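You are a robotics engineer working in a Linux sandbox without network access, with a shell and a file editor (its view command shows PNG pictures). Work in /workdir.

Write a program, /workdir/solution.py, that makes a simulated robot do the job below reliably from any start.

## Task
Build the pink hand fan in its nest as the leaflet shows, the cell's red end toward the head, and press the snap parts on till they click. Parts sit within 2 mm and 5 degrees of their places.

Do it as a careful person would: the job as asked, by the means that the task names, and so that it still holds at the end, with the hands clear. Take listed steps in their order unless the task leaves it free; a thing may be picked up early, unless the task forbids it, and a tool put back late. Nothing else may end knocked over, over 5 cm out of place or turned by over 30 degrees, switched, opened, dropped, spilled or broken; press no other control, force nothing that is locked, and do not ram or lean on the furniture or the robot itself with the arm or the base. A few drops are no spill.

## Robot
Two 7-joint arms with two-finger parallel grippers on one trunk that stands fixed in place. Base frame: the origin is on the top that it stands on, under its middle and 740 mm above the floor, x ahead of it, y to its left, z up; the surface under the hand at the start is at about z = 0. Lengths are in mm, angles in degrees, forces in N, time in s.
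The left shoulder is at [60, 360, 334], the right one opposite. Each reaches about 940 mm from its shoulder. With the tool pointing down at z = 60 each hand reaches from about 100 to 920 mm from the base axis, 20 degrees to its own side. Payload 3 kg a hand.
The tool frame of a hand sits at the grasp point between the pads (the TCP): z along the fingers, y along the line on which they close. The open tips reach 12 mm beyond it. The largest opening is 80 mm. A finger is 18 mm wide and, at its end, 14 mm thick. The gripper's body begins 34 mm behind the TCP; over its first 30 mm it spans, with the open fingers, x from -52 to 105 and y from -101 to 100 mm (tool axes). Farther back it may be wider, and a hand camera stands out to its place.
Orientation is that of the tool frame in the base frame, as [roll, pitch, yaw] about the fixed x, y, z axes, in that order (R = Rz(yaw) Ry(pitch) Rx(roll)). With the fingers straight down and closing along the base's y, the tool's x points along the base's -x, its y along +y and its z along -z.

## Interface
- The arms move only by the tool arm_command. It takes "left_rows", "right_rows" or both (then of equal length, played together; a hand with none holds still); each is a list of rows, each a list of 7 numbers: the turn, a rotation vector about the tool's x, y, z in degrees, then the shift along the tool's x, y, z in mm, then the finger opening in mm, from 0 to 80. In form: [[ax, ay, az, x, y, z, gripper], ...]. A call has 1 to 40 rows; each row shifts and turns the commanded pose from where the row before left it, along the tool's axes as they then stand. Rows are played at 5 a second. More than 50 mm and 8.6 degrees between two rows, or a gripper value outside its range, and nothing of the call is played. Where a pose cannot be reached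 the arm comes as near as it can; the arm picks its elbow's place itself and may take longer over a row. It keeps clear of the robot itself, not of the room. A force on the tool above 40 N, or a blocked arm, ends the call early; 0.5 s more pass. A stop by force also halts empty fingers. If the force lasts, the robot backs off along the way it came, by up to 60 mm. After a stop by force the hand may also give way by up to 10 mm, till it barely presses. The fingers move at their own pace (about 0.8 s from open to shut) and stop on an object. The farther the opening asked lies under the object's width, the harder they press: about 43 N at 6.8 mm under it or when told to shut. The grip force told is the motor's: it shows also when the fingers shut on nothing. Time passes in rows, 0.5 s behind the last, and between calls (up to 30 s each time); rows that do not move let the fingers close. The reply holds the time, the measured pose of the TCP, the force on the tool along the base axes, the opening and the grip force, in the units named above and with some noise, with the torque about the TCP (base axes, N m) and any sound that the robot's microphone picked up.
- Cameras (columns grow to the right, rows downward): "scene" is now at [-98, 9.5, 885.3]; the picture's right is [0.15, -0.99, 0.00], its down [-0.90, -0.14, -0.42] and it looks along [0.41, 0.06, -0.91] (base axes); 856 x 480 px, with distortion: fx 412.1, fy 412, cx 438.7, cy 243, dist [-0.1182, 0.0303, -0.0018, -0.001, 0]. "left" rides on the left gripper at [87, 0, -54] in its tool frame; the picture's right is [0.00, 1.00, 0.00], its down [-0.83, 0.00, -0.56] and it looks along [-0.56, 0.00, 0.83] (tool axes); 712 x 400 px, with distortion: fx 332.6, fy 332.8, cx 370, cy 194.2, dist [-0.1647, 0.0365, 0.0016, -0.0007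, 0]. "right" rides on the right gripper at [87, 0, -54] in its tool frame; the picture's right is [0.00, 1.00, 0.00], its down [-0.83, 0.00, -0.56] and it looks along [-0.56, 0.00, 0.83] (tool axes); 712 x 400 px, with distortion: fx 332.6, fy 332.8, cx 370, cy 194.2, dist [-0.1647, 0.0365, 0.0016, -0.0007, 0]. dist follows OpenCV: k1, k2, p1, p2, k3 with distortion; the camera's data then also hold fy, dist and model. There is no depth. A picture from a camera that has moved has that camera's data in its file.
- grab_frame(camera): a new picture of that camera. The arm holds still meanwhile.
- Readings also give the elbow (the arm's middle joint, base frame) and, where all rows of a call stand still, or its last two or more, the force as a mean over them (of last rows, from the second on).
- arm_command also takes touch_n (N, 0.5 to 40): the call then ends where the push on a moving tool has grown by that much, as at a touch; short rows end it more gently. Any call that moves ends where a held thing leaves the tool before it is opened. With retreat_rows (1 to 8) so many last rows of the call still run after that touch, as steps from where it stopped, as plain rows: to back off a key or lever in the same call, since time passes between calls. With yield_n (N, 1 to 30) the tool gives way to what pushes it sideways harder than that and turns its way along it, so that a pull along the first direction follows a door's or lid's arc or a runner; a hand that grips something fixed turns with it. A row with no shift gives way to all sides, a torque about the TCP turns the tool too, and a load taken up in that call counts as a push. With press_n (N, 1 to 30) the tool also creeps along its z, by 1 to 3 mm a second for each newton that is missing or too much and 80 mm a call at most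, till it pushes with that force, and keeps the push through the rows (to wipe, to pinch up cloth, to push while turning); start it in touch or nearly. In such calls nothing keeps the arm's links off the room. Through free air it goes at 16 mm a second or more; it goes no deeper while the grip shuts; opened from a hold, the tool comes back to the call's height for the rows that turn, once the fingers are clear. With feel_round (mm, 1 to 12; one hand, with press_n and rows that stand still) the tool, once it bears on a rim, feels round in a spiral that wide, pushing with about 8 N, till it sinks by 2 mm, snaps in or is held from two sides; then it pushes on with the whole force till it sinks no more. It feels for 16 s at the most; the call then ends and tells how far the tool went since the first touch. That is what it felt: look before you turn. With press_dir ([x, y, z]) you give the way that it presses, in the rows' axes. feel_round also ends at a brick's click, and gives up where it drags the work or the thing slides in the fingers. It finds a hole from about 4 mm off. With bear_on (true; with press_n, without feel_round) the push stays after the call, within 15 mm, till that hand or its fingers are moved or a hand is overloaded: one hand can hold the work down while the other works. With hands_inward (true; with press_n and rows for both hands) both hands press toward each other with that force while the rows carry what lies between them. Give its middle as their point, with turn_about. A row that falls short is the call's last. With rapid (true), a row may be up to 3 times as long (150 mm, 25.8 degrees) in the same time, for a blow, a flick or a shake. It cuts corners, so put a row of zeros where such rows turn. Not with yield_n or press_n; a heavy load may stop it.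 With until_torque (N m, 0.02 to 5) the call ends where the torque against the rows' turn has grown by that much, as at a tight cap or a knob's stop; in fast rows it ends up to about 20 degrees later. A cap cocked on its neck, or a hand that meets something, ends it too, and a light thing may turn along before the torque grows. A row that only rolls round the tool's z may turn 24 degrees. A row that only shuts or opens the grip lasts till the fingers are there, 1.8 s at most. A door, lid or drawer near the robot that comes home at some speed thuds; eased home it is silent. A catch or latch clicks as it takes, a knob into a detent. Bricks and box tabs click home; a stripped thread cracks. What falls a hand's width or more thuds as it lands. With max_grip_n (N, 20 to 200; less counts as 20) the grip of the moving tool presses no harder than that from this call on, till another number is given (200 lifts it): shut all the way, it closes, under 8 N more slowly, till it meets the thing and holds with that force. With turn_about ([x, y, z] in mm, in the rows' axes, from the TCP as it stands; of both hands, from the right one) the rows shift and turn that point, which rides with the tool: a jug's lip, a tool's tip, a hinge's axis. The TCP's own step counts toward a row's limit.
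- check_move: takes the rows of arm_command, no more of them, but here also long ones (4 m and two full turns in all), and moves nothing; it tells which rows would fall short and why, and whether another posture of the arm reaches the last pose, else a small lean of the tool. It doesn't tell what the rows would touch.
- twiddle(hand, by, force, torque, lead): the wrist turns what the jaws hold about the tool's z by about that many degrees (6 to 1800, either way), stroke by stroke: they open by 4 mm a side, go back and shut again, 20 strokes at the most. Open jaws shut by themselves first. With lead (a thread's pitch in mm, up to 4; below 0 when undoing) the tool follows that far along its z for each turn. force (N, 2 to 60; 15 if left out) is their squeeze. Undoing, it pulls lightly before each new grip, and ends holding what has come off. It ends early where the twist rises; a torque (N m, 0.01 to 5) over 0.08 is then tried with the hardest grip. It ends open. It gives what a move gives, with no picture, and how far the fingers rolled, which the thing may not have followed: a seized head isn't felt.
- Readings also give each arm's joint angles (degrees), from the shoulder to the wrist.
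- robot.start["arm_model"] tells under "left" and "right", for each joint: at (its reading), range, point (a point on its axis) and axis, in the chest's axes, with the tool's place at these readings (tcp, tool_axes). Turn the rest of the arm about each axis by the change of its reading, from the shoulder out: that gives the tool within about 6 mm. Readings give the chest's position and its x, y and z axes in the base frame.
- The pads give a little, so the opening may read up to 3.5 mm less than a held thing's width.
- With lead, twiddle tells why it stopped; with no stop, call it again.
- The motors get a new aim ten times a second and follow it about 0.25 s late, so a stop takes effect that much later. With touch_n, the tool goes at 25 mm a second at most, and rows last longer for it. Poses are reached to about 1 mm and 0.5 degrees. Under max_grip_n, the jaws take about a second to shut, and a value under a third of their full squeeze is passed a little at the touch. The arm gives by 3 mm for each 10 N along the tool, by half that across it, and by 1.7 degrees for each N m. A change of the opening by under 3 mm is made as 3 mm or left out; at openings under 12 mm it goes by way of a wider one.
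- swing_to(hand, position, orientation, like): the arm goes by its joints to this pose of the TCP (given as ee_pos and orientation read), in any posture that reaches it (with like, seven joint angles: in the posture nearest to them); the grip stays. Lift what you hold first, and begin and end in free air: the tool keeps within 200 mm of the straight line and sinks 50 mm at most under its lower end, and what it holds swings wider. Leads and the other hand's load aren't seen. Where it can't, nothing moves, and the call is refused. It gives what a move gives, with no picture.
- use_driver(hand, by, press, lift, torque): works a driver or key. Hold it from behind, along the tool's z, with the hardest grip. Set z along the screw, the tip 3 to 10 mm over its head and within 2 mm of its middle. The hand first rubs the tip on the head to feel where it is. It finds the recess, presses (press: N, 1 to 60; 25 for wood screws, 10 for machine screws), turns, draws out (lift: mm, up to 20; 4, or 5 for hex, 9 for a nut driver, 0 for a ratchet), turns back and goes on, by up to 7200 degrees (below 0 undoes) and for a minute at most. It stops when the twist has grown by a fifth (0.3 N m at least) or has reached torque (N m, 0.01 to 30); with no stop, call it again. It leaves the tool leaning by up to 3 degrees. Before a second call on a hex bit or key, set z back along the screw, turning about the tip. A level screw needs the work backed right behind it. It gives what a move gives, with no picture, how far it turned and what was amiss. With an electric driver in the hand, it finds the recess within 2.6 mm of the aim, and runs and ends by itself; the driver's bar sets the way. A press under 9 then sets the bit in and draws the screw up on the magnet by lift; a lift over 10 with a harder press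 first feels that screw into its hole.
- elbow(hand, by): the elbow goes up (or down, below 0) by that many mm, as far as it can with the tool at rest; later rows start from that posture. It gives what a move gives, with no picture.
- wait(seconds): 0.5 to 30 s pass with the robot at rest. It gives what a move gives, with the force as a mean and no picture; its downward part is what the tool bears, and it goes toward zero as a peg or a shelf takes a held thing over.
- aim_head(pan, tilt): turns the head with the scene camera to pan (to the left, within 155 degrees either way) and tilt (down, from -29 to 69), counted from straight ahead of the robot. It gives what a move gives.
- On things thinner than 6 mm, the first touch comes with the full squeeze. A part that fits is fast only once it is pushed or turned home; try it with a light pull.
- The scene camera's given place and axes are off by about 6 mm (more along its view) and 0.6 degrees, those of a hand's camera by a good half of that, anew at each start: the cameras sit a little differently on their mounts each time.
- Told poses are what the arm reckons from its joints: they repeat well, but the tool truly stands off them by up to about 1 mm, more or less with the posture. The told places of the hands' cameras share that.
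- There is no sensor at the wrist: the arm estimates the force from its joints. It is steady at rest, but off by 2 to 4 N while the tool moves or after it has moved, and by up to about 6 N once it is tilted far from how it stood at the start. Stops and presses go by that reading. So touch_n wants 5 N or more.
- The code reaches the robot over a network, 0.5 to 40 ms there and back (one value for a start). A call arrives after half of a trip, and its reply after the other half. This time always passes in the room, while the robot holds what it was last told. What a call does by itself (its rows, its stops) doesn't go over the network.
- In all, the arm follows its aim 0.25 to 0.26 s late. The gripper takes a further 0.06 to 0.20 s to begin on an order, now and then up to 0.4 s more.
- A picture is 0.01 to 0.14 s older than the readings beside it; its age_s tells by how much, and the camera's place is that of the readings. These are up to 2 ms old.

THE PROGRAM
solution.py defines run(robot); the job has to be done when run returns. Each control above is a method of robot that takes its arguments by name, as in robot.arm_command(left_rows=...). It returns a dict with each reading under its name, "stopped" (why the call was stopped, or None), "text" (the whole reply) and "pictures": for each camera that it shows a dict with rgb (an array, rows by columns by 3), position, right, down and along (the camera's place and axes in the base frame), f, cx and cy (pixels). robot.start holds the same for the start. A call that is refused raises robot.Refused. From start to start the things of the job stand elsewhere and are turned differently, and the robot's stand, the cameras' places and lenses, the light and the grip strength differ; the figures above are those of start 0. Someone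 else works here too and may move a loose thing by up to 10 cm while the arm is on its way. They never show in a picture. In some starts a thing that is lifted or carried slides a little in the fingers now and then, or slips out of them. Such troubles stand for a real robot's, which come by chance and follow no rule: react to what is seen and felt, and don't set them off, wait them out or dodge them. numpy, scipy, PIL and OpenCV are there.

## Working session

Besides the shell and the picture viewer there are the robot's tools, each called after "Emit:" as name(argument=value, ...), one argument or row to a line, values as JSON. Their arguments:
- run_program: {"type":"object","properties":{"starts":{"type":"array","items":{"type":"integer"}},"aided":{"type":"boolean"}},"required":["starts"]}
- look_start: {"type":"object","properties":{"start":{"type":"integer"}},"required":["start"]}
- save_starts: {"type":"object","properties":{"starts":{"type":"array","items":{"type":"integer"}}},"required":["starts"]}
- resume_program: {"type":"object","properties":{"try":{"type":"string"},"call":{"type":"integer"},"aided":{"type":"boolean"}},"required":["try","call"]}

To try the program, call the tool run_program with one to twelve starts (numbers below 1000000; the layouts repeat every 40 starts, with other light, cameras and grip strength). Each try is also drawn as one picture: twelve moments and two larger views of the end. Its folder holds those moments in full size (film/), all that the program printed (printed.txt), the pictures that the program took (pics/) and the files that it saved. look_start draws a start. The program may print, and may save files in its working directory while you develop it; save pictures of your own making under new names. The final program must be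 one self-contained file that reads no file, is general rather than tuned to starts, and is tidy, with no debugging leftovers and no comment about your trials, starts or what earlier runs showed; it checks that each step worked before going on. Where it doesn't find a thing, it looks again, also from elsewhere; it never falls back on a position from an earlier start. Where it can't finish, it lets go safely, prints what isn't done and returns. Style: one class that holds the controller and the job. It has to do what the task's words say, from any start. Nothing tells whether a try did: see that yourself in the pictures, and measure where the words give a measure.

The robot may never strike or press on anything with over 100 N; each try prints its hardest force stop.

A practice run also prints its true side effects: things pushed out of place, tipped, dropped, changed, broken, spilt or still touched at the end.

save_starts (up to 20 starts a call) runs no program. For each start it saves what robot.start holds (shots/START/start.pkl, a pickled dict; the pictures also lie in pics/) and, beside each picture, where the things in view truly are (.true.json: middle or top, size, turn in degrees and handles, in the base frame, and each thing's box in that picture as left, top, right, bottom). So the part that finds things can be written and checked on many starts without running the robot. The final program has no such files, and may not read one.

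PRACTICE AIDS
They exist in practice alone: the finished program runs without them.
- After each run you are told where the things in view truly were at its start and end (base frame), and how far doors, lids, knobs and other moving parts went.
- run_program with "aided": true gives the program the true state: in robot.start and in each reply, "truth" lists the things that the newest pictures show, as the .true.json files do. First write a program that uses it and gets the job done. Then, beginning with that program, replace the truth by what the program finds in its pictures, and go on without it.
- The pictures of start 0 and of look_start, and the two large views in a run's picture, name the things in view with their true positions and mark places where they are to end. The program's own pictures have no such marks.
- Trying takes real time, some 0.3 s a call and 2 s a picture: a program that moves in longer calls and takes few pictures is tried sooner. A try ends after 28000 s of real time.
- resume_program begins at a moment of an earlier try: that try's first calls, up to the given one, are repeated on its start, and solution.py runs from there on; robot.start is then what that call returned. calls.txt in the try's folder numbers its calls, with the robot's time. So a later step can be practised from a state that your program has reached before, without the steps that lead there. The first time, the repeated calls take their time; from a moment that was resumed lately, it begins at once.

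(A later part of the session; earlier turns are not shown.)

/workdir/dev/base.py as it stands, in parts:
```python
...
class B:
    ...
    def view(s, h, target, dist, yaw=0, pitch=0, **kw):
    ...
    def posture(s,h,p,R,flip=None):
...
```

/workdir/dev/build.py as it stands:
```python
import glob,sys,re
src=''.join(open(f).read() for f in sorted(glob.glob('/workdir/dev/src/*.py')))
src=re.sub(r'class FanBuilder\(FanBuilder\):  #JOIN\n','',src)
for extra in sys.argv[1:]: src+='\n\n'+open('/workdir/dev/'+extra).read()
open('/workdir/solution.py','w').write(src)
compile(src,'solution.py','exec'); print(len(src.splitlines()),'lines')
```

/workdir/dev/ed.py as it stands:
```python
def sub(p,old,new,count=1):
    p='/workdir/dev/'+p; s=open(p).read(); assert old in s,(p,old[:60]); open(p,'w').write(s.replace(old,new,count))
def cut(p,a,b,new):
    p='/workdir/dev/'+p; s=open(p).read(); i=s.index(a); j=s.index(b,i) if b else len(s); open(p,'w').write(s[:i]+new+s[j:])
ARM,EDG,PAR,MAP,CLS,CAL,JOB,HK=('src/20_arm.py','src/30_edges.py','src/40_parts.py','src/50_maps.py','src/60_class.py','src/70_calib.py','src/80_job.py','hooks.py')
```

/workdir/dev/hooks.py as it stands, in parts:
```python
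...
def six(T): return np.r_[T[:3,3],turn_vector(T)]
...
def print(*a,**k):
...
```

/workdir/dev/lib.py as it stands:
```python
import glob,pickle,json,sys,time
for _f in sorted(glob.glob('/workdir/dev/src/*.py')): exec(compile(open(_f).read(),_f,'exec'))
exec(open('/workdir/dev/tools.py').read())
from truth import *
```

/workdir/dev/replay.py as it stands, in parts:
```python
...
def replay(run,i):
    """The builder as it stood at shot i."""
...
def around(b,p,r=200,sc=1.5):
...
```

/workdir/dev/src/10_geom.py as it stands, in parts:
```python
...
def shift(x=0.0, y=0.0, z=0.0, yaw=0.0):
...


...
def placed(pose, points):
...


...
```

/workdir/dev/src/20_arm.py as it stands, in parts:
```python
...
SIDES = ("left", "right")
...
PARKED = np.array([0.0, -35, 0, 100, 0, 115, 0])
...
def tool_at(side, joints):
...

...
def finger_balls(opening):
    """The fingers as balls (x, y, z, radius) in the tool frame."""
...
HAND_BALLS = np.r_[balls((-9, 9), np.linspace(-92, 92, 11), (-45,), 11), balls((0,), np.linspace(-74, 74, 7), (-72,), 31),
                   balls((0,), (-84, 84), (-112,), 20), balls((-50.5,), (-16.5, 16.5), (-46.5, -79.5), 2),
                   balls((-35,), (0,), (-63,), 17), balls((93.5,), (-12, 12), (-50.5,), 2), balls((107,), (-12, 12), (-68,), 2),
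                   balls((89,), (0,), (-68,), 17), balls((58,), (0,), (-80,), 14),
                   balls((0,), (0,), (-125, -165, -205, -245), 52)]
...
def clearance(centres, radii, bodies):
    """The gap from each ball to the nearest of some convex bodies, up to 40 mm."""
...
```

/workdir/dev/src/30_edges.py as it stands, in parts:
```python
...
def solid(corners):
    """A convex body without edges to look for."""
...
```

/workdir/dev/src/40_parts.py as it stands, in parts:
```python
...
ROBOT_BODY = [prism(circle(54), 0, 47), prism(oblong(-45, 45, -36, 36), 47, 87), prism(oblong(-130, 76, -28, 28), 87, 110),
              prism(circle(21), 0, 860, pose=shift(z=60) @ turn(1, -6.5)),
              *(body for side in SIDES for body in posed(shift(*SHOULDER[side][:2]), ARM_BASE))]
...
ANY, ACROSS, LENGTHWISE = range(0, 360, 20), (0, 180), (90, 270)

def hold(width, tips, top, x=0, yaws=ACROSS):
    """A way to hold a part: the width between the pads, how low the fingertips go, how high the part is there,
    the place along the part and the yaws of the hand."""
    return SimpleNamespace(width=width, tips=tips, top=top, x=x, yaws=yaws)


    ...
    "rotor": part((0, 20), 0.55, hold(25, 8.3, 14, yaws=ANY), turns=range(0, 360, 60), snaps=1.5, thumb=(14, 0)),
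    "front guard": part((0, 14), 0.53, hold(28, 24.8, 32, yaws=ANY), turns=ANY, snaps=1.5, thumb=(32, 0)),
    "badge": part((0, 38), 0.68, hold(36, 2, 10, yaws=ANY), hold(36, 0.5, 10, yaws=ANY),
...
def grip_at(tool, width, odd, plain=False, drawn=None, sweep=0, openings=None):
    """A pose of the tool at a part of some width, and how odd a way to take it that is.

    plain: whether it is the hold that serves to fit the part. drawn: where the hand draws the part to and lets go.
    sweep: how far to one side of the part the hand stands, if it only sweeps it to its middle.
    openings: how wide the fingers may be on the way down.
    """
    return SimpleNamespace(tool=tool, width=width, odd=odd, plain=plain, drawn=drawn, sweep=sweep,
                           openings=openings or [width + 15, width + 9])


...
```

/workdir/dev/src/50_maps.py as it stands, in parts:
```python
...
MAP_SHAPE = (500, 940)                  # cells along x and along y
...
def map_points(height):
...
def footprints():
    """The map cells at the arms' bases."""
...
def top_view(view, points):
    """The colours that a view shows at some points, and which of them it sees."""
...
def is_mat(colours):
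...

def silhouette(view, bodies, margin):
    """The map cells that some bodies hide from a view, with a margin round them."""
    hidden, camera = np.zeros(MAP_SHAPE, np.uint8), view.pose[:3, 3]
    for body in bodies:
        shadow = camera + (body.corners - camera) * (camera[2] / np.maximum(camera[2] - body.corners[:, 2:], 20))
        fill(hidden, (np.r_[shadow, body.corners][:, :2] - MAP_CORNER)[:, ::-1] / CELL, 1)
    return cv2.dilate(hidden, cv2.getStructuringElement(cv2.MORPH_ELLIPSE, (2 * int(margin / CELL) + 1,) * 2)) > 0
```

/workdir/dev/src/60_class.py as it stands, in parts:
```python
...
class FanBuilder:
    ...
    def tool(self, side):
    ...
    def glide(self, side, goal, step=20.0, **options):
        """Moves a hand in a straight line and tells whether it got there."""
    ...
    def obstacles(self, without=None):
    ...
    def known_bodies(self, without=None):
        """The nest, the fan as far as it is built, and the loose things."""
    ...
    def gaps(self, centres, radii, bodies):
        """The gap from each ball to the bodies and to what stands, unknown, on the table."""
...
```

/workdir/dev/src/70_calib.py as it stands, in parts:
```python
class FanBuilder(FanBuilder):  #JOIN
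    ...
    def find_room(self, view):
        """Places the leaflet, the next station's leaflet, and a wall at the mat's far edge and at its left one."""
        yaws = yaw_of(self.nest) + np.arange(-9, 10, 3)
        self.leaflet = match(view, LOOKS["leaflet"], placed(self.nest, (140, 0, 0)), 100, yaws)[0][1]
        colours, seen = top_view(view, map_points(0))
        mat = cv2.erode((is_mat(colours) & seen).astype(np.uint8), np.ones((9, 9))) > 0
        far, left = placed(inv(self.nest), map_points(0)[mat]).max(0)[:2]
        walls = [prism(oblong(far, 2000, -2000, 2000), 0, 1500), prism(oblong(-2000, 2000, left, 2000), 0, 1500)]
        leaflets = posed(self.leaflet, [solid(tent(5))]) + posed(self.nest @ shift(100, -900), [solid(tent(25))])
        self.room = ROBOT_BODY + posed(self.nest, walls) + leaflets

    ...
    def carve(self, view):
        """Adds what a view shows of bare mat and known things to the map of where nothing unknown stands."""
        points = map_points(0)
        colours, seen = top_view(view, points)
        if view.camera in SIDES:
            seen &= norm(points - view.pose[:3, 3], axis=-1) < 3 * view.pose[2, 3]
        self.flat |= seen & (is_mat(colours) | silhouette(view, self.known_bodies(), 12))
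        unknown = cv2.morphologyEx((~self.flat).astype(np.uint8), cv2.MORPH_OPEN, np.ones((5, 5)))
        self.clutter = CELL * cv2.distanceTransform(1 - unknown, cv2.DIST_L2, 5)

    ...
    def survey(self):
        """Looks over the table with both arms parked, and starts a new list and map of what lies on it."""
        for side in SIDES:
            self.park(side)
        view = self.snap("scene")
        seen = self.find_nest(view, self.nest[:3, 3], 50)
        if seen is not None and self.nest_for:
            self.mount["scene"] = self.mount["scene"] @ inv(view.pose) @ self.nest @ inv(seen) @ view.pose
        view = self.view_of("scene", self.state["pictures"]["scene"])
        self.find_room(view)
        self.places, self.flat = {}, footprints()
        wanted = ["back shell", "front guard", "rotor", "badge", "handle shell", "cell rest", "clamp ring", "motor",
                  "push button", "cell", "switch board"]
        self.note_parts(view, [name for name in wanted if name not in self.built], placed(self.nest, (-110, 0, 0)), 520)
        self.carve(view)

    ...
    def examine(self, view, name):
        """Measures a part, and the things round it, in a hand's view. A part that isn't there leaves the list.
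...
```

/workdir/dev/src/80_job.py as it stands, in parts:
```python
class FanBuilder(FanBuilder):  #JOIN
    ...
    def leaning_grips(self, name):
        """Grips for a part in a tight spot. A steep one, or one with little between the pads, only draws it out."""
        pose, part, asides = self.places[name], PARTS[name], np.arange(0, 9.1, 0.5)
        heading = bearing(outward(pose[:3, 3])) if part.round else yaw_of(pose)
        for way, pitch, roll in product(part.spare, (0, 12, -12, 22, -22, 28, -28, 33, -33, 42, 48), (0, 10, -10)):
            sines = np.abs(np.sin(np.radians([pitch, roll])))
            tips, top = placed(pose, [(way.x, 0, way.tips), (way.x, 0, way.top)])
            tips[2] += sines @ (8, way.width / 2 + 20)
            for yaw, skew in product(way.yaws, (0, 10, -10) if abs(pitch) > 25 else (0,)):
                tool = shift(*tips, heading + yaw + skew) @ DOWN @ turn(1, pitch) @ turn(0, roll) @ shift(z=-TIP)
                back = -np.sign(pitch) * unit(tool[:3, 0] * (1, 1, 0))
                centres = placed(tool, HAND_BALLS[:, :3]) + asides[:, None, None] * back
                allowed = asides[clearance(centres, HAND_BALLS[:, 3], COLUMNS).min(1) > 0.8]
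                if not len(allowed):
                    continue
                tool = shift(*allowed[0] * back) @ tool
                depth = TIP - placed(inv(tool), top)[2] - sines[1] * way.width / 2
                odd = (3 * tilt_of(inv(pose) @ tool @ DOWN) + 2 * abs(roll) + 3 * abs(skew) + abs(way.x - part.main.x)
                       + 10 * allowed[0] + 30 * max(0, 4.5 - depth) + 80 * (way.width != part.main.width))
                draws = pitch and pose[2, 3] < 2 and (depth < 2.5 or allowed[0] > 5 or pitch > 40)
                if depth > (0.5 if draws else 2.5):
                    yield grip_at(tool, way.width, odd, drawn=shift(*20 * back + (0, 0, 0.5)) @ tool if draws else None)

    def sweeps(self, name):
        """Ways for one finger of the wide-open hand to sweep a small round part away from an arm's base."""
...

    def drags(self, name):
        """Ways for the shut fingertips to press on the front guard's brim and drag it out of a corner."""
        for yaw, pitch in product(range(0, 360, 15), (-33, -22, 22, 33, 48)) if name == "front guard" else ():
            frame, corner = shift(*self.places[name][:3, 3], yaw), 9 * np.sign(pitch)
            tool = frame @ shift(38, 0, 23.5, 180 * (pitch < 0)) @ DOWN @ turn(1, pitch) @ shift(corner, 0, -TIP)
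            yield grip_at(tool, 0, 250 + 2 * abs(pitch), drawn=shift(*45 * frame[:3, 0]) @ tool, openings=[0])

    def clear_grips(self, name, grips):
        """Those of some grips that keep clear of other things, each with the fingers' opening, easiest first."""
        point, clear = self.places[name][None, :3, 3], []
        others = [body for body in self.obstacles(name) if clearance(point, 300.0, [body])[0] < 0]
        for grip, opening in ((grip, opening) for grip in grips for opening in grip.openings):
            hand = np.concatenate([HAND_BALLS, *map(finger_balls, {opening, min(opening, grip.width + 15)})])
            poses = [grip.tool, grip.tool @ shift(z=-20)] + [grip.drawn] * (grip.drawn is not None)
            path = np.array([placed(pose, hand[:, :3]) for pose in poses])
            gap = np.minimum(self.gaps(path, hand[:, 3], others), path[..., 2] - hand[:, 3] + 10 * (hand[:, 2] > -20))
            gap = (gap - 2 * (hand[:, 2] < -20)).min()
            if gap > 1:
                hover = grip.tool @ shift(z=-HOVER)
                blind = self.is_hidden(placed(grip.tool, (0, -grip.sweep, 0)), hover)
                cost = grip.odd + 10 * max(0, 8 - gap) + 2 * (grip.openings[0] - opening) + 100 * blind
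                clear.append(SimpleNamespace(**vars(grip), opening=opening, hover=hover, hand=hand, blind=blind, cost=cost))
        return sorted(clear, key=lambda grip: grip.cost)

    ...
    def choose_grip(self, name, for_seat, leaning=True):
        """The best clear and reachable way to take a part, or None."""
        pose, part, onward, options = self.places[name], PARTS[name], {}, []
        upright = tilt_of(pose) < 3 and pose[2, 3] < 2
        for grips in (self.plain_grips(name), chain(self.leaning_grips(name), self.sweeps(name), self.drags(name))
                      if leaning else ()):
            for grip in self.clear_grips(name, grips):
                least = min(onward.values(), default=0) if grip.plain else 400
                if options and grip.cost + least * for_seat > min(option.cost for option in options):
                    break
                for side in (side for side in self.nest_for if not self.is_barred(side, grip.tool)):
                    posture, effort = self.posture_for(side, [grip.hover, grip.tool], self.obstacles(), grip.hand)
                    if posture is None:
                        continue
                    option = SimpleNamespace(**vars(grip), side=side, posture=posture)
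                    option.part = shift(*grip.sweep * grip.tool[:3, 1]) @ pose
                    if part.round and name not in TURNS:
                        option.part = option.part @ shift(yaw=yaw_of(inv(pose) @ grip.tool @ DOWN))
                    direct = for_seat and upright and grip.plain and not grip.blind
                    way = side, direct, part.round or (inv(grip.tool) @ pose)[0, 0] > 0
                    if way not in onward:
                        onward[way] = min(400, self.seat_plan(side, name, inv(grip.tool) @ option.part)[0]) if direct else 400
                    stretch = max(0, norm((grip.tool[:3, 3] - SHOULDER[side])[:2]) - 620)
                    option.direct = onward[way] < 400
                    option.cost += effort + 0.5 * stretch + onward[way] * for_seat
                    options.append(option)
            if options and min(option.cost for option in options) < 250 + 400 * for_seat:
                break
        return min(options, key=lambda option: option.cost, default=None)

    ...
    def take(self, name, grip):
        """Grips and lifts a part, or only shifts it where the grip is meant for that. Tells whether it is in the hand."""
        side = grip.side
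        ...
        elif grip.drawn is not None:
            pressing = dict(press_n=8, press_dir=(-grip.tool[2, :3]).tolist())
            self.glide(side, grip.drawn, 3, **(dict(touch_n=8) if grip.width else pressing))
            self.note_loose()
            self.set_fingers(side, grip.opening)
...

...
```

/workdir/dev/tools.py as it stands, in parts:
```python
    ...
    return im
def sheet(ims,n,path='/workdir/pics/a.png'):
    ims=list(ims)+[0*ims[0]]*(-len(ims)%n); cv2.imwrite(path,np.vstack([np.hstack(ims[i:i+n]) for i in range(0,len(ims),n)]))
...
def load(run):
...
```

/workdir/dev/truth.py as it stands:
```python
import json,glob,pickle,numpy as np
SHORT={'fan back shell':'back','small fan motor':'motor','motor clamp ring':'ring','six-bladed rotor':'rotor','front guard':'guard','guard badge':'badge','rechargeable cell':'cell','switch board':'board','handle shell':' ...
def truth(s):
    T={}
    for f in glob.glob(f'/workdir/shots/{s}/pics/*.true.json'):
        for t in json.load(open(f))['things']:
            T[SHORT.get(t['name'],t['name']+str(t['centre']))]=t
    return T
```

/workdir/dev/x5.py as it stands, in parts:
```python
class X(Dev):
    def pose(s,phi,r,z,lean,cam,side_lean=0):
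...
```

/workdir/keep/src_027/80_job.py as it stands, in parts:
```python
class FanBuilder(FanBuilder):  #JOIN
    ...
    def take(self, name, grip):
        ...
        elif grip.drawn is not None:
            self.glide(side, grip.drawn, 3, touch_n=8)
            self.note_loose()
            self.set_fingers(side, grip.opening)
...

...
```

```bash
cd /workdir/dev
cat > x1.py <<'E'
from lib import *
for d in sorted(glob.glob('/workdir/runs/02[67]_*'))[::2]+['/workdir/runs/029_start124']:
    S=load(d.split('/')[-1]); v=S[-1]; N=v.nest
    far=placed(inv(N),v.room[-4].corners)[:,0].min(); left=placed(inv(N),v.room[-3].corners)[:,1].min(); lf=(inv(N)@v.leaflet)[:2,3]
    F=[];L=[]
    for u in S:
        if u.camera=='scene': continue
        for axis,edge,out,others in ((0,far,F,[y for y in range(-500,560,20) if abs(y-lf[1])>260]),(1,left,L,range(-300,300,20))):
            t=np.arange(edge-30,edge+40,.5); P=np.array([[(a,o,0) if axis==0 else (o,a,0) for a in t] for o in others]); W=placed(N,P)
            c,seen=top_view(u,W); m=is_mat(c); ok=seen.all(1)&m[:,:30].all(1)&~m[:,-10:].any(1)&(norm(W[:,0]-u.pose[:3,3],axis=1)<420)
            out+=[t[np.argmin(k)] for k in m[ok]]
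    print(d[-12:],'far %.0f'%far,'true',len(F) and round(np.median(F)-far,1),len(F),'rel leaflet',len(F) and round(np.median(F)-lf[0]),'| left %.0f'%left,len(L) and round(np.median(L)-left,1),len(L))
E
python x1.py
```

```text
026_start126 far 320 true 4.0 22 rel leaflet 232 | left 595 13.0 10
026_start134 far 316 true 0 0 rel leaflet 0 | left 598 10.0 45
026_start140 far 320 true 3.5 9 rel leaflet 206 | left 598 9.0 9
026_start150 far 318 true 0 0 rel leaflet 0 | left 598 10.0 20
026_start155 far 322 true 1.5 5 rel leaflet 240 | left 598 0 0
026_start158 far 324 true 0.0 10 rel leaflet 212 | left 596 11.0 8
027_start121 far 318 true 5.5 9 rel leaflet 240 | left 594 14.5 74
027_start125 far 319 true 6.5 3 rel leaflet 209 | left 597 10.5 112
027_start130 far 322 true 2.5 90 rel leaflet 228 | left 596 12.5 89
027_start141 far 320 true 5.0 8 rel leaflet 217 | left 594 12.5 17
027_start148 far 321 true 0 0 rel leaflet 0 | left 598 9.0 7
027_start174 far 316 true 7.8 4 rel leaflet 224 | left 599 6.5 7
029_start124 far 321 true 4.5 129 rel leaflet 214 | left 597 11.0 22
```

```bash
cd /workdir/dev; python - <<'E'
from ed import *
cut(JOB,'    def drags(self, name):','    def clear_grips(self','')
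sub(JOB,"chain(self.leaning_grips(name), self.sweeps(name), self.drags(name))\n                      if leaning else ()","chain(self.leaning_grips(name), self.sweeps(name)) if leaning else ()")
sub(JOB,'''            pressing = dict(press_n=8, press_dir=(-grip.tool[2, :3]).tolist())
            self.glide(side, grip.drawn, 3, **(dict(touch_n=8) if grip.width else pressing))
''','''            self.glide(side, grip.drawn, 3, touch_n=8)
''')
sub(CAL,"far, left = placed(inv(self.nest), map_points(0)[mat]).max(0)[:2]","far, left = placed(inv(self.nest), map_points(0)[mat]).max(0)[:2] + 7")
E
cat > x1.py <<'E'
from replay import *
S=load('027_start124'); i0=[i for i,v in enumerate(S) if v.tag=='hover front guard'][0]
b,S=replay('027_start124',i0); name='front guard'; b.state.update({s+'_ee_pos':tool_at(s,PARKED)[:3,3] for s in SIDES})
b.find_room([v for v in S if v.camera=='scene'][0])
print(b.examine(S[i0],name),six(b.places[name]))
R=[]
for g in b.leaning_grips(name):
    hand=np.r_[HAND_BALLS,finger_balls(37)]; P=placed(g.tool,hand[:,:3]); gap=clearance(P,hand[:,3],b.obstacles(name)); g2=b.gaps(P,hand[:,3],[])
    R.append((round(min(gap.min(),g2.min()),1),round(gap.min(),1),round(g2.min(),1),hand[gap.argmin()],hand[g2.argmin()],g.tool[:3,3],g.tool[:3,2]))
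for r in sorted(R,key=lambda r:-r[1])[:6]: print(*r)
g=b.choose_grip(name,True)
print(g and (g.side,round(g.cost),g.tool[:3,3],g.tool[:3,2],g.tool[:3,0],g.drawn is not None,g.posture.round()))
cv2.imwrite('/workdir/pics/a.png',around(b,(540,320),130,2))
E
python x1.py
```

```text
True [588.72 302.36   0.01  -0.    -0.    -0.  ]
0.5 5.6 0.5 [  9.  92. -45.  11.] [  9. -92. -45.  11.] [582.45 308.91  38.92] [ 0.51 -0.54 -0.67]
-9.0 5.5 -9.0 [  9. -92. -45.  11.] [ -9. -92. -45.  11.] [583.68 309.9   38.92] [ 0.41 -0.62 -0.67]
-9.0 5.5 -9.0 [  9. -92. -45.  11.] [ -9. -92. -45.  11.] [583.68 309.9   38.92] [ 0.41 -0.62 -0.67]
-11.0 2.8 -11.0 [  9. -92. -45.  11.] [ -9. -92. -45.  11.] [584.18 309.15  39.23] [ 0.37 -0.56 -0.74]
-11.0 2.8 -11.0 [  9. -92. -45.  11.] [ -9. -92. -45.  11.] [584.18 309.15  39.23] [ 0.37 -0.56 -0.74]
-0.4 2.1 -0.4 [  9.  92. -45.  11.] [  9. -92. -45.  11.] [583.08 308.26  39.23] [ 0.46 -0.48 -0.74]
None
```

View /workdir/pics/a.png

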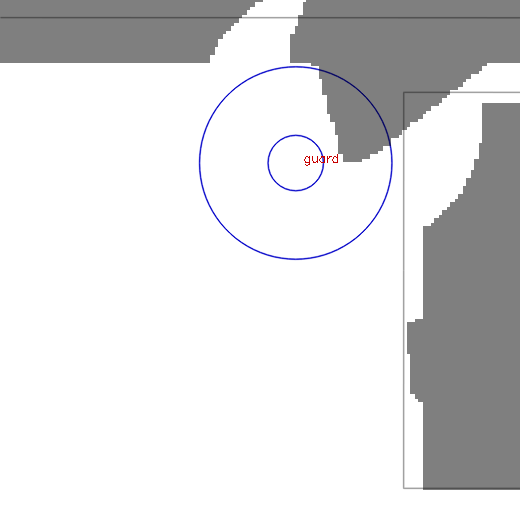

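```bash
cd /workdir/dev; python - <<'E'
from ed import *
sub(CAL,"self.places, self.flat = {}, footprints()","self.places, self.flat = {}, footprints() | (clearance(map_points(5), 14.0, self.room) < 0)")
E
cat > x1.py <<'E'
from replay import *
S=load('027_start124'); i0=[i for i,v in enumerate(S) if v.tag=='hover front guard'][0]
b,S=replay('027_start124',i0); name='front guard'; b.state.update({s+'_ee_pos':tool_at(s,PARKED)[:3,3] for s in SIDES})
b.room[-4]=solid(b.room[-4].corners+(7,0,0)); t=time.time(); b.flat|=clearance(map_points(5), 14.0, b.room) < 0; print(time.time()-t)
print(b.examine(S[i0],name),six(b.places[name]))
R=[]
for g in b.leaning_grips(name):
    hand=np.r_[HAND_BALLS,finger_balls(37)]; P=placed(g.tool,hand[:,:3]); gap=clearance(P,hand[:,3],b.obstacles(name)); g2=b.gaps(P,hand[:,3],[])
    R.append((round(min(gap.min(),g2.min()),1),round(gap.min(),1),round(g2.min(),1),hand[gap.argmin()],hand[g2.argmin()],g.tool[:3,3],g.tool[:3,2]))
for r in sorted(R,key=lambda r:-r[1])[:6]: print(*r)
g=b.choose_grip(name,True)
print(g and (g.side,round(g.cost),g.tool[:3,3],g.tool[:3,2],g.tool[:3,0],g.drawn is not None,g.posture.round()))
E
python x1.py
```

```text
4.0940492153167725
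True [588.72 302.36   0.01  -0.    -0.    -0.  ]
2.5 2.5 14.6 [  9. -92. -45.  11.] [ 6.  21.5  9.2  3. ] [582.45 308.91  38.92] [ 0.51 -0.54 -0.67]
-0.9 -0.9 14.6 [  9. -92. -45.  11.] [ 6.  21.5  9.2  3. ] [583.08 308.26  39.23] [ 0.46 -0.48 -0.74]
-5.7 -5.7 10.2 [  9.  92. -45.  11.] [ 6.  21.5  9.2  3. ] [581.41 307.72  38.92] [ 0.6  -0.44 -0.67]
-5.7 -5.7 10.2 [  9.  92. -45.  11.] [ 6.  21.5  9.2  3. ] [581.41 307.72  38.92] [ 0.6  -0.44 -0.67]
-6.4 -6.4 13.0 [  9. -92. -45.  11.] [ 6.  21.5  9.2  3. ] [584.13 307.16  39.4 ] [ 0.38 -0.39 -0.84]
-6.4 -6.4 13.0 [ -9.  92. -45.  11.] [ -6.  -21.5   9.2   3. ] [584.13 307.16  39.4 ] [ 0.38 -0.39 -0.84]
None
```

```bash
cd /workdir/dev; python - <<'E'
from ed import *
sub(CAL,"self.places, self.flat = {}, footprints() | (clearance(map_points(5), 14.0, self.room) < 0)","self.places, self.flat = {}, footprints() | silhouette((0, 0, 1e6), self.room[len(ROBOT_BODY):], 14)")
sub(CAL,"silhouette(view, self.known_bodies(), 12)","silhouette(view.pose[:3, 3], self.known_bodies(), 12)")
sub(MAP,'''def silhouette(view, bodies, margin):
    """The map cells that some bodies hide from a view, with a margin round them."""
    hidden, camera = np.zeros(MAP_SHAPE, np.uint8), view.pose[:3, 3]
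''','''def silhouette(camera, bodies, margin):
    """The map cells that some bodies hide from a camera's place, with a margin round them."""
    hidden = np.zeros(MAP_SHAPE, np.uint8)
''')
sub(PAR,'''def hold(width, tips, top, x=0, yaws=ACROSS):
    """A way to hold a part: the width between the pads, how low the fingertips go, how high the part is there,
    the place along the part and the yaws of the hand."""
    return SimpleNamespace(width=width, tips=tips, top=top, x=x, yaws=yaws)''','''def hold(width, tips, top, x=0, yaws=ACROSS, brim=0):
    """A way to hold a part: the width between the pads, how low the fingertips go, how high the part is there,
    the place along the part, the yaws of the hand, and how far short of a wide part's middle the fingertips stay."""
    return SimpleNamespace(width=width, tips=tips, top=top, x=x, yaws=yaws, brim=brim)''')
sub(PAR,'''hold(28, 24.8, 32, yaws=ANY), turns=ANY, snaps=1.5, thumb=(32, 0)),''','''hold(28, 24.8, 32, yaws=ANY), hold(28, 24.8, 32, yaws=ANY),
                        hold(74, 3, 23, yaws=ANY, brim=37), turns=ANY, snaps=1.5, thumb=(32, 0)),''')
sub(PAR,"openings=openings or [width + 15, width + 9])","openings=openings or [min(80, width + slack) for slack in (15, 9)])")
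sub(JOB,'''                centres = placed(tool, HAND_BALLS[:, :3]) + asides[:, None, None] * back
''','''                centres = placed(tool, HAND_BALLS[:, :3]) + (way.brim + asides[:, None, None]) * back
''')
sub(JOB,'''                if not len(allowed):
                    continue
''','''                if not len(allowed) or (way.brim and (abs(pitch) < 20 or roll or allowed[0])):
                    continue
''')
sub(JOB,'''                draws = pitch and pose[2, 3] < 2 and (depth < 2.5 or allowed[0] > 5 or pitch > 40)
                if depth > (0.5 if draws else 2.5):
                    yield grip_at(tool, way.width, odd, drawn=shift(*20 * back + (0, 0, 0.5)) @ tool if draws else None)
''','''                draws = way.brim or (pitch and pose[2, 3] < 2 and (depth < 2.5 or allowed[0] > 5 or pitch > 40))
                tool = shift(*way.brim * back) @ tool
                if depth > (0.5 if draws else 2.5):
                    yield grip_at(tool, way.width, odd + 3 * way.brim,
                                  drawn=shift(*20 * back + (0, 0, 0.5)) @ tool if draws else None)
''')
E
sed -i 's/b.flat|=clearance(map_points(5), 14.0, b.room) < 0/b.flat|=silhouette((0,0,1e6),b.room[len(ROBOT_BODY):],14)/; /^for g in b.leaning/,/^for r in sorted/d' x1.py; python x1.py; cd ..; python dev/build.py hooks.py resume.py
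```

```text
0.001987457275390625
True [588.72 302.36   0.01  -0.    -0.    -0.  ]
('left', 759, array([559.96, 332.38,  17.32]), array([ 0.26, -0.27, -0.93]), array([-0.64,  0.67, -0.37]), True, array([-46.,  29.,  41., 147.,  -0.,  -2., -57.]))
1747 lines
```

Emit:
resume_program(
  try="027_start124",
  call=247,
  aided=true,
)

```text
start 124: the program ran to its end; ended at 490 s after 81 calls; force stops 0; side effects: none; picture: runs/030_start124/film.png
truly, at the start (base frame, mm): fan back shell middle [267.0, 193.0, 10.0], turned -97.0 degrees; small fan motor middle [184.0, -254.0, 13.0], turned -90.0 degrees; switch board middle [368.0, -349.0, 16.0], turned -122.0 degrees; motor clamp ring middle [47.0, -85.0, 5.0], turned 50.0 degrees; six-bladed rotor middle [321.0, -243.0, 7.0], turned 18.0 degrees; front guard middle [505.0, 345.0, 16.0], turned -177.0 degrees; guard badge middle [259.0, -343.0, 5.0], turned -112.0 degrees; rechargeable cell middle [343.0, -100.0, 9.0], turned 178.0 degrees; handle shell middle [44.0, 191.0, 9.0], turned -49.0 degrees; hand fan leaflet middle [519.0, 30.0, 133.0], turned -90.0 degrees; unfinished fan middle [366.0, -547.0, 34.0], turned -87.0 degrees; unfinished fan middle [281.0, -463.0, 34.0], turned -93.0 degrees; unfinished fan middle [366.0, -628.0, 34.0], turned -92.0 degrees; unfinished fan middle [191.0, -549.0, 34.0], turned -85.0 degrees; unfinished fan middle [191.0, -622.0, 34.0], turned -94.0 degrees
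truly, at the end (base frame, mm): fan back shell middle [253.0, 30.0, 20.0], turned -90.0 degrees; switch board middle [316.0, -115.0, 10.0], turned 178.0 degrees; motor clamp ring middle [313.0, 30.0, 24.0], turned 82.0 degrees; six-bladed rotor middle [312.0, 30.0, 37.0], turned 31.0 degrees; front guard middle [602.0, 243.0, 16.0], turned 173.0 degrees; guard badge middle [259.0, -343.0, 5.0], turned -112.0 degrees; rechargeable cell middle [117.0, 159.0, 9.0], turned -135.0 degrees; handle shell middle [44.0, 191.0, 9.0], turned -49.0 degrees; push button middle [352.0, -343.0, 5.0], turned -14.0 degrees
Stopped: the front guard can't be reached. Not fitted: front guard, badge, cell, switch board, handle shell, push button.
real 109 cpu 36
```

```bash
cd /workdir; cut -c1-150 runs/030_start124/log.txt | tail -n +10 | head -36
```

```text
 fit front guard [ -50.2  -330.27   26.51] 9 tilt 32 0.26 80
  route right [ 347. -360.  670.] 3 0 0.2
  route left [ -99. -350.  194.] None 0 0.3
 fit front guard [588.56 301.93   0.01] 0 tilt 0 0.92 259
 search -> True
 grip front guard ('left', 737, 'aside', 80, -46, 22, 'drawn', '', '', [-46, 29, 41, 147, 0, -2, -57]) 1.6
 fit front guard [588.4  303.24   0.02] 0 tilt 0 0.68 215
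 fit front guard [588.4  303.24   0.02] 0 tilt 0 0.68 215
 grip front guard ('left', 704, 'aside', 80, -46, 22, 'drawn', '', '', [-47, 29, 41, 147, 0, -2, -57]) 1.6
 take False 40 80.0 0.0
 grip front guard ('left', 742, 'aside', 80, -46, 28, 'drawn', '', '', [-56, 34, 48, 149, 0, -7, -63]) 1.6
 fit front guard [601.32 289.67   0.01] 0 tilt 0 0.69 205
 fit front guard [601.33 289.66   0.01] -46 tilt 0 0.68 203
 unsure front guard True
 grip front guard ('left', 881, 'aside', 80, 133, 42, 'drawn', '', '', [-13, 23, 11, 138, 106, 29, 27]) 1.5
 fit front guard [601.35 289.62   0.01] 0 tilt 0 0.85 225
 grip front guard ('left', 832, 'aside', 80, 133, 42, 'drawn', '', '', [-14, 23, 11, 138, 106, 29, 27]) 1.5
 take False 57 80.0 0.1
 grip front guard ('left', 843, 'aside', 80, 133, 48, 'drawn', '', '', [-15, 24, 8, 139, 110, 37, 21]) 1.7
 fit front guard [600.99 264.82  -0.02] 0 tilt 0 0.85 234
 grip front guard ('left', 865, 'aside', 80, 130, 48, 'drawn', '', '', [-1, 24, -3, 139, 110, 40, 23]) 1.5
 fit front guard [601.11 264.56   0.01] 0 tilt 0 0.87 248
 grip front guard ('left', 861, 'aside', 80, 130, 48, 'drawn', '', '', [-1, 24, -2, 139, 110, 40, 23]) 1.3
 take False 73 80.0 0.1
 grip front guard None 1.3
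Stopped: the front guard can't be reached. Not fitted: front guard, badge, cell, switch board, handle shell, push button.
real 109 cpu 36
```

```bash
cd /workdir; grep -n "brim" dev/src/*; wc -l dev/src/*; ls runs | tail -40
```

```text
dev/src/40_parts.py:100:def hold(width, tips, top, x=0, yaws=ACROSS, brim=0):
dev/src/40_parts.py:103:    return SimpleNamespace(width=width, tips=tips, top=top, x=x, yaws=yaws, brim=brim)
dev/src/40_parts.py:128:                        hold(74, 3, 23, yaws=ANY, brim=37), turns=ANY, snaps=1.5, thumb=(32, 0)),
dev/src/80_job.py:32:                centres = placed(tool, HAND_BALLS[:, :3]) + (way.brim + asides[:, None, None]) * back
dev/src/80_job.py:34:                if not len(allowed) or (way.brim and (abs(pitch) < 20 or roll or allowed[0])):
dev/src/80_job.py:40:                draws = way.brim or (pitch and pose[2, 3] < 2 and (depth < 2.5 or allowed[0] > 5 or pitch > 40))
dev/src/80_job.py:41:                tool = shift(*way.brim * back) @ tool
dev/src/80_job.py:43:                    yield grip_at(tool, way.width, odd + 3 * way.brim,
   16 dev/src/00_head.py
   80 dev/src/10_geom.py
  124 dev/src/20_arm.py
  193 dev/src/30_edges.py
  168 dev/src/40_parts.py
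  122 dev/src/50_maps.py
  250 dev/src/60_class.py
  231 dev/src/70_calib.py
  451 dev/src/80_job.py
 1635 total
024_start72
025_start101
025_start107
025_start108
025_start110
025_start111
025_start113
025_start114
025_start116
025_start119
025_start81
025_start86
025_start90
026_start126
026_start127
026_start134
026_start137
026_start140
026_start145
026_start150
026_start153
026_start155
026_start157
026_start158
026_start159
027_start121
027_start124
027_start125
027_start129
027_start130
027_start133
027_start141
027_start147
027_start148
027_start152
027_start174
027_start180
028_start180
029_start124
030_start124
```

```bash
cd /workdir; cat dev/src/40_parts*
```

```text
# ---------------------------------------------------------------- the nest and the parts

PLATE = 10.0        # top of the nest's plate
NEST = [prism(oblong(-188, 68, -68, 68), 0, PLATE, "pale", "top"),
        prism(oblong(-177, -168.6, -12, 12), PLATE, 17, "dark", "top bottom"),
        *(prism(oblong(-158, -140, y, y + 9.3), PLATE, 17, "dark", "top bottom") for y in (17.7, -27)),
        *(prism(sector(48.7, 57, a - 20, a + 20), PLATE, 17, "dark", "top bottom") for a in (0, 115, -115)),
        *(prism(circle(4, x, y), PLATE, 11, "dark", "top bottom") for x in (-178, 58) for y in (58, -58))]
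BLADE = np.array([(11.5, -5.9), (25.4, -11.6), (36.9, -11.5), (40.5, -4.6), (40.3, 8.7), (36.2, 13.4), (11.7, 3.5)])


def dot(outline, height, tint):
    """A flat mark or a hole in a top face."""
    return prism(outline, height, height + 0.02, tint, "top bottom")


# Each model has its origin at its underside and, where it has a direction, +x toward the fan's head.
MODELS = {
    "back shell": [prism(circle(48), 0, 14, "pink"), prism(circle(45.5), 14, 17.2, "pink", "top"),
                   prism(oblong(-168.2, -44, -17.1, 17.1), 0, 9.7, "pink", "top bottom"),
                   prism(oblong(-92.5, -89.6, -6, 6), 9.7, 18.7, "red", "top sides")],
    "motor": [prism(circle(12), 0, 13), prism(circle(11.7), 13, 14, "pale", "top crease"), dot(circle(9.75), 14, "dark"),
              dot(circle(7.1), 14.02, "light"), prism(circle(3.55), 14.04, 18, "yellow"), prism(circle(1.5), 18, 25)],
    "clamp ring": [prism(circle(16.7), 0, 10, "black", "top crease"), dot(circle(7.75), 10, "dark")],
    "rotor": [prism(circle(12.5), 0, 14, "yellow", "top crease"),
              *(prism(BLADE, -0.5, 0.5, "yellow", "top bottom", shift(z=4.1, yaw=a) @ turn(0, 16.5))
                for a in range(38, 360, 60))],
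    "front guard": [prism(circle(48.1), 0.3, 23.1, "light", "top bottom sides crease"),
                    prism(circle(13.85), 24, 32, "pale", "top crease")],
    "badge": [prism(circle(17.2), 0, 10.2, "yellow", "top crease")],
    "cell": posed(shift(z=9) @ turn(1, 90), [prism(circle(9), -32.3, 22.3, "blue"), prism(circle(9), 22.3, 31.4, "red"),
                                             prism(circle(9), 31.4, 32.5, "blue", "face")]),
    "switch board": [prism(oblong(-20, 12, -12, 12), 0, 1.6, "green", "top bottom"),
                     prism(oblong(-6, 6, -6, 6), 1.6, 9.3, "black"), prism(circle(3), 9.3, 18.8, "light", "top sides"),
                     prism(oblong(-18, -12.4, -3, 3), 1.6, 2.6, "black", "top bottom"),
                     *(dot(circle(2, -15, y)[::2], 1.6, "dark") for y in (7.5, -7.5))],
    "handle shell": [prism(oblong(-59.3, 59.3, -17.1, 17.1), 0, 17.4, "pink"), dot(circle(4.5, 40.5), 17.4, "dark")],
    "push button": [prism(circle(7.5), 0.4, 8, "light", "bottom sides"), prism(circle(7.15), 8, 9, "light", "top")],
}


def patch(colours, outline, bottom, top):
    return colours, np.array([[*corner, z] for z in (bottom, top) for corner in outline])


# What each thing looks like: patches of colour, painted in turn. A patch without a colour may have any.
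LOOKS = {
    "nest": [patch("white grey black pink gold brass", oblong(-188, 68, -68, 68), 0, PLATE)],
    "cell rest": [patch("grey white", oblong(-50, 50, -45, 45), 0, 5)],
    "back shell": [patch("pink red", oblong(-168, -44, -17, 17), 0, 11), patch("pink", circle(48), 0, 18),
                   patch("pink grey black", circle(41), 17, 18)],
    "motor": [patch("", circle(12), 0, 14), patch("grey black brass white", circle(11.5), 13, 14),
              patch("grey black brass", circle(10), 13, 14), patch("", circle(7), 14, 15),
              patch("brass gold yellow", circle(4), 14, 17)],
    "clamp ring": [patch("black", circle(17), 0, 10), patch("mat black", circle(9), 9, 10)],
    "rotor": [("yellow gold brass", body.corners) for body in MODELS["rotor"]],
    "front guard": [patch("white grey", circle(48), 0, 23), patch("white grey black", circle(44), 22, 23),
                    patch("white", circle(14), 24, 32)],
    "badge": [patch("", circle(18), 0, 10), patch("gold brass", circle(17.5), 9, 10)],
    "cell": [("blue", MODELS["cell"][0].corners), ("red pink", MODELS["cell"][1].corners),
             *(("", placed(shift(x, 0, 9) @ turn(1, 90), level(circle(9), 0))) for x in (-32.3, 32.5))],
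    "switch board": [patch("green", oblong(-20, 12, -12, 12), 0, 1.6), patch("black green grey", oblong(-6, 6, -6, 6), 2, 9),
                     patch("white grey", circle(2.5), 10, 19)],
    "handle shell": [patch("pink", oblong(-59.5, 59.5, -17, 17), 0, 17)],
    "push button": [patch("white grey black", circle(7.5), 0, 9), patch("white grey", circle(6), 8, 9)],
}
# After what turn a thing looks the same again, and in what steps it is sought.
TURNS = {"nest": (360, 10), "cell rest": (180, 10), "back shell": (360, 8), "rotor": (60, 10), "cell": (360, 15),
         "switch board": (360, 20), "handle shell": (180, 10)}


def tent(margin):
    """The leaflet, with its origin under the middle of its lower edge."""
    return np.array([[x, y, z] for y in (-210 - margin, 210 + margin)
                     for x, z in ((-margin, 0), (193, 0), (92 - margin, 266 + margin), (104, 266 + margin))], float)


LOOKS["leaflet"] = [("", tent(0)), (" ".join(("white", "grey", "black", "pink", "gold", "brass", "yellow")),
                                    np.array([[x, y, z] for y in (-210, 210) for x, z in ((0, 0), (14, 40))], float))]
# The rest's saddles and ribs are entered for both ways in which its plate may lie.
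CELL_REST = [prism(oblong(-50, 50, -45, 45), 0, 5, "pale", "top"),
             *(prism(oblong(x - 13, x + 13, y - half, y + half), 5, 18) for x in (25, -25)
               for y, half in ((23.5, 3.5), (0, 7), (-23.5, 3.5)))]


FOOT = np.r_[circle(72)[::6], [(4, 96), (4, -96), (-150, 72), (-150, -72)]]
ARM_BASE = [solid(np.r_[level(FOOT, 0), level(FOOT, 8), level(circle(58)[::5], 142), level(oblong(-140, 0, -55, 55), 100)]),
            solid(np.r_[level(circle(58)[::5], 142), level(oblong(-55, 55, -130, 130), 290),
                        level(oblong(-55, 55, -130, 130), 395)])]
ROBOT_BODY = [prism(circle(54), 0, 47), prism(oblong(-45, 45, -36, 36), 47, 87), prism(oblong(-130, 76, -28, 28), 87, 110),
              prism(circle(21), 0, 860, pose=shift(z=60) @ turn(1, -6.5)),
              *(body for side in SIDES for body in posed(shift(*SHOULDER[side][:2]), ARM_BASE))]
# The controller lets no hand but its fingers come inside these.
COLUMNS = [prism(circle(103, *SHOULDER[side][:2])[::4], 0, 400) for side in SIDES]

ANY, ACROSS, LENGTHWISE = range(0, 360, 20), (0, 180), (90, 270)


def hold(width, tips, top, x=0, yaws=ACROSS, brim=0):
    """A way to hold a part: the width between the pads, how low the fingertips go, how high the part is there,
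    the place along the part, the yaws of the hand, and how far short of a wide part's middle the fingertips stay."""
    return SimpleNamespace(width=width, tips=tips, top=top, x=x, yaws=yaws, brim=brim)


def part(seat, least, main, *spare, turns=(0,), snaps=0, thumb=(0, 0), rides=False, shy=0):
    """How a part is handled.

    seat: x and z of its place in the back shell. turns: the yaws at which it may go there.
    least: the lowest colour score worth a closer look. rides: whether it is apt to lie on other things.
    main: the hold that serves to fit it. spare: holds that only get it out of a tight spot.
    snaps: how far it stands proud of its seat before it clicks in, if it does.
    thumb: height of its top and the opening of the fingers that press on it.
    shy: how far from the fan's head it keeps while it comes down past it.
    """
    return SimpleNamespace(seat=shift(seat[0], 0, seat[1]), least=least, main=main, spare=spare or [main], turns=turns,
                           round=len(turns) > 1, snaps=snaps, thumb=thumb, rides=rides, shy=shy)


# In the order of the leaflet.
PARTS = {
    "back shell": part((0, 0), 0.4, hold(34.3, 1.5, 9.7, -66), *(hold(34.3, 1, 9.7, x) for x in (-66, -90, -115))),
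    "motor": part((0, 3), 0.5, hold(24, 6.8, 14, yaws=ANY), *(hold(24, tips, 14, yaws=ANY) for tips in (1, 5)), turns=ANY),
    "clamp ring": part((0, 9), 0.52, hold(34, 1.5, 10, yaws=ANY), hold(34, 0.5, 10, yaws=ANY),
                       turns=ANY, snaps=1.5, thumb=(10, 14)),
    "rotor": part((0, 20), 0.55, hold(25, 8.3, 14, yaws=ANY), turns=range(0, 360, 60), snaps=1.5, thumb=(14, 0)),
    "front guard": part((0, 14), 0.53, hold(28, 24.8, 32, yaws=ANY), hold(28, 24.8, 32, yaws=ANY),
                        hold(74, 3, 23, yaws=ANY, brim=37), turns=ANY, snaps=1.5, thumb=(32, 0)),
    "badge": part((0, 38), 0.68, hold(36, 2, 10, yaws=ANY), hold(36, 0.5, 10, yaws=ANY),
                  turns=ANY, snaps=1.5, thumb=(10, 0)),
    "cell": part((-126.6, 4.6), 0.42, hold(18, 6.5, 13),
                 *(hold(18, tips, 13, x) for tips in (1.5, 6.5) for x in (0, 12, -12, 23, -23)),
                 *(hold(65, tips, 18, yaws=LENGTHWISE) for tips in (3, 11.5)), snaps=5.2, thumb=(18, 0), rides=True),
    "switch board": part((-68, 14), 0.3, hold(12, 3, 9.3), hold(12, 2.5, 9.3, yaws=range(0, 360, 90)),
                         hold(6, 10.5, 18.8, yaws=ANY), rides=True),
    "handle shell": part((-108.5, 10.2), 0.55, hold(34, 4, 17.4),
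                         *(hold(34, tips, 17.4, x) for tips in (2, 11.5) for x in (0, 25, -25, 45, -45)),
                         snaps=1.5, thumb=(17, 0), shy=2.5),
    "push button": part((-68, 28), 0.62, hold(15, 2, 9, yaws=ANY), hold(15, 0.3, 9, yaws=ANY),
                        turns=ACROSS, snaps=1.5, thumb=(9, 0)),
}
MODELS["cell rest"] = CELL_REST
# What fingers have to keep clear of: the back shell's head is a bowl.
SOLIDS = {**MODELS, "back shell": [prism(circle(48), 0, 4), *MODELS["back shell"][2:],
                                   *(prism(sector(46, 48, a, a + 45), 0, 17.2) for a in range(0, 360, 45))]}
HOVER = 50.0        # how far above a grip or a seat the hand stops to look


def main_grip(name, yaw):
    """The tool's pose, in a part's frame, for the hold that serves to fit it."""
    main = PARTS[name].main
    return shift(main.x, 0, main.tips, yaw) @ DOWN @ shift(z=-TIP)


def grip_at(tool, width, odd, plain=False, drawn=None, sweep=0, openings=None):
    """A pose of the tool at a part of some width, and how odd a way to take it that is.

    plain: whether it is the hold that serves to fit the part. drawn: where the hand draws the part to and lets go.
    sweep: how far to one side of the part the hand stands, if it only sweeps it to its middle.
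    openings: how wide the fingers may be on the way down.
    """
    return SimpleNamespace(tool=tool, width=width, odd=odd, plain=plain, drawn=drawn, sweep=sweep,
                           openings=openings or [min(80, width + slack) for slack in (15, 9)])


def outward(point):
    """The level way from the axis of the nearer arm's base to a point."""
    return min(((point - SHOULDER[side]) * (1, 1, 0) for side in SIDES), key=norm)
```

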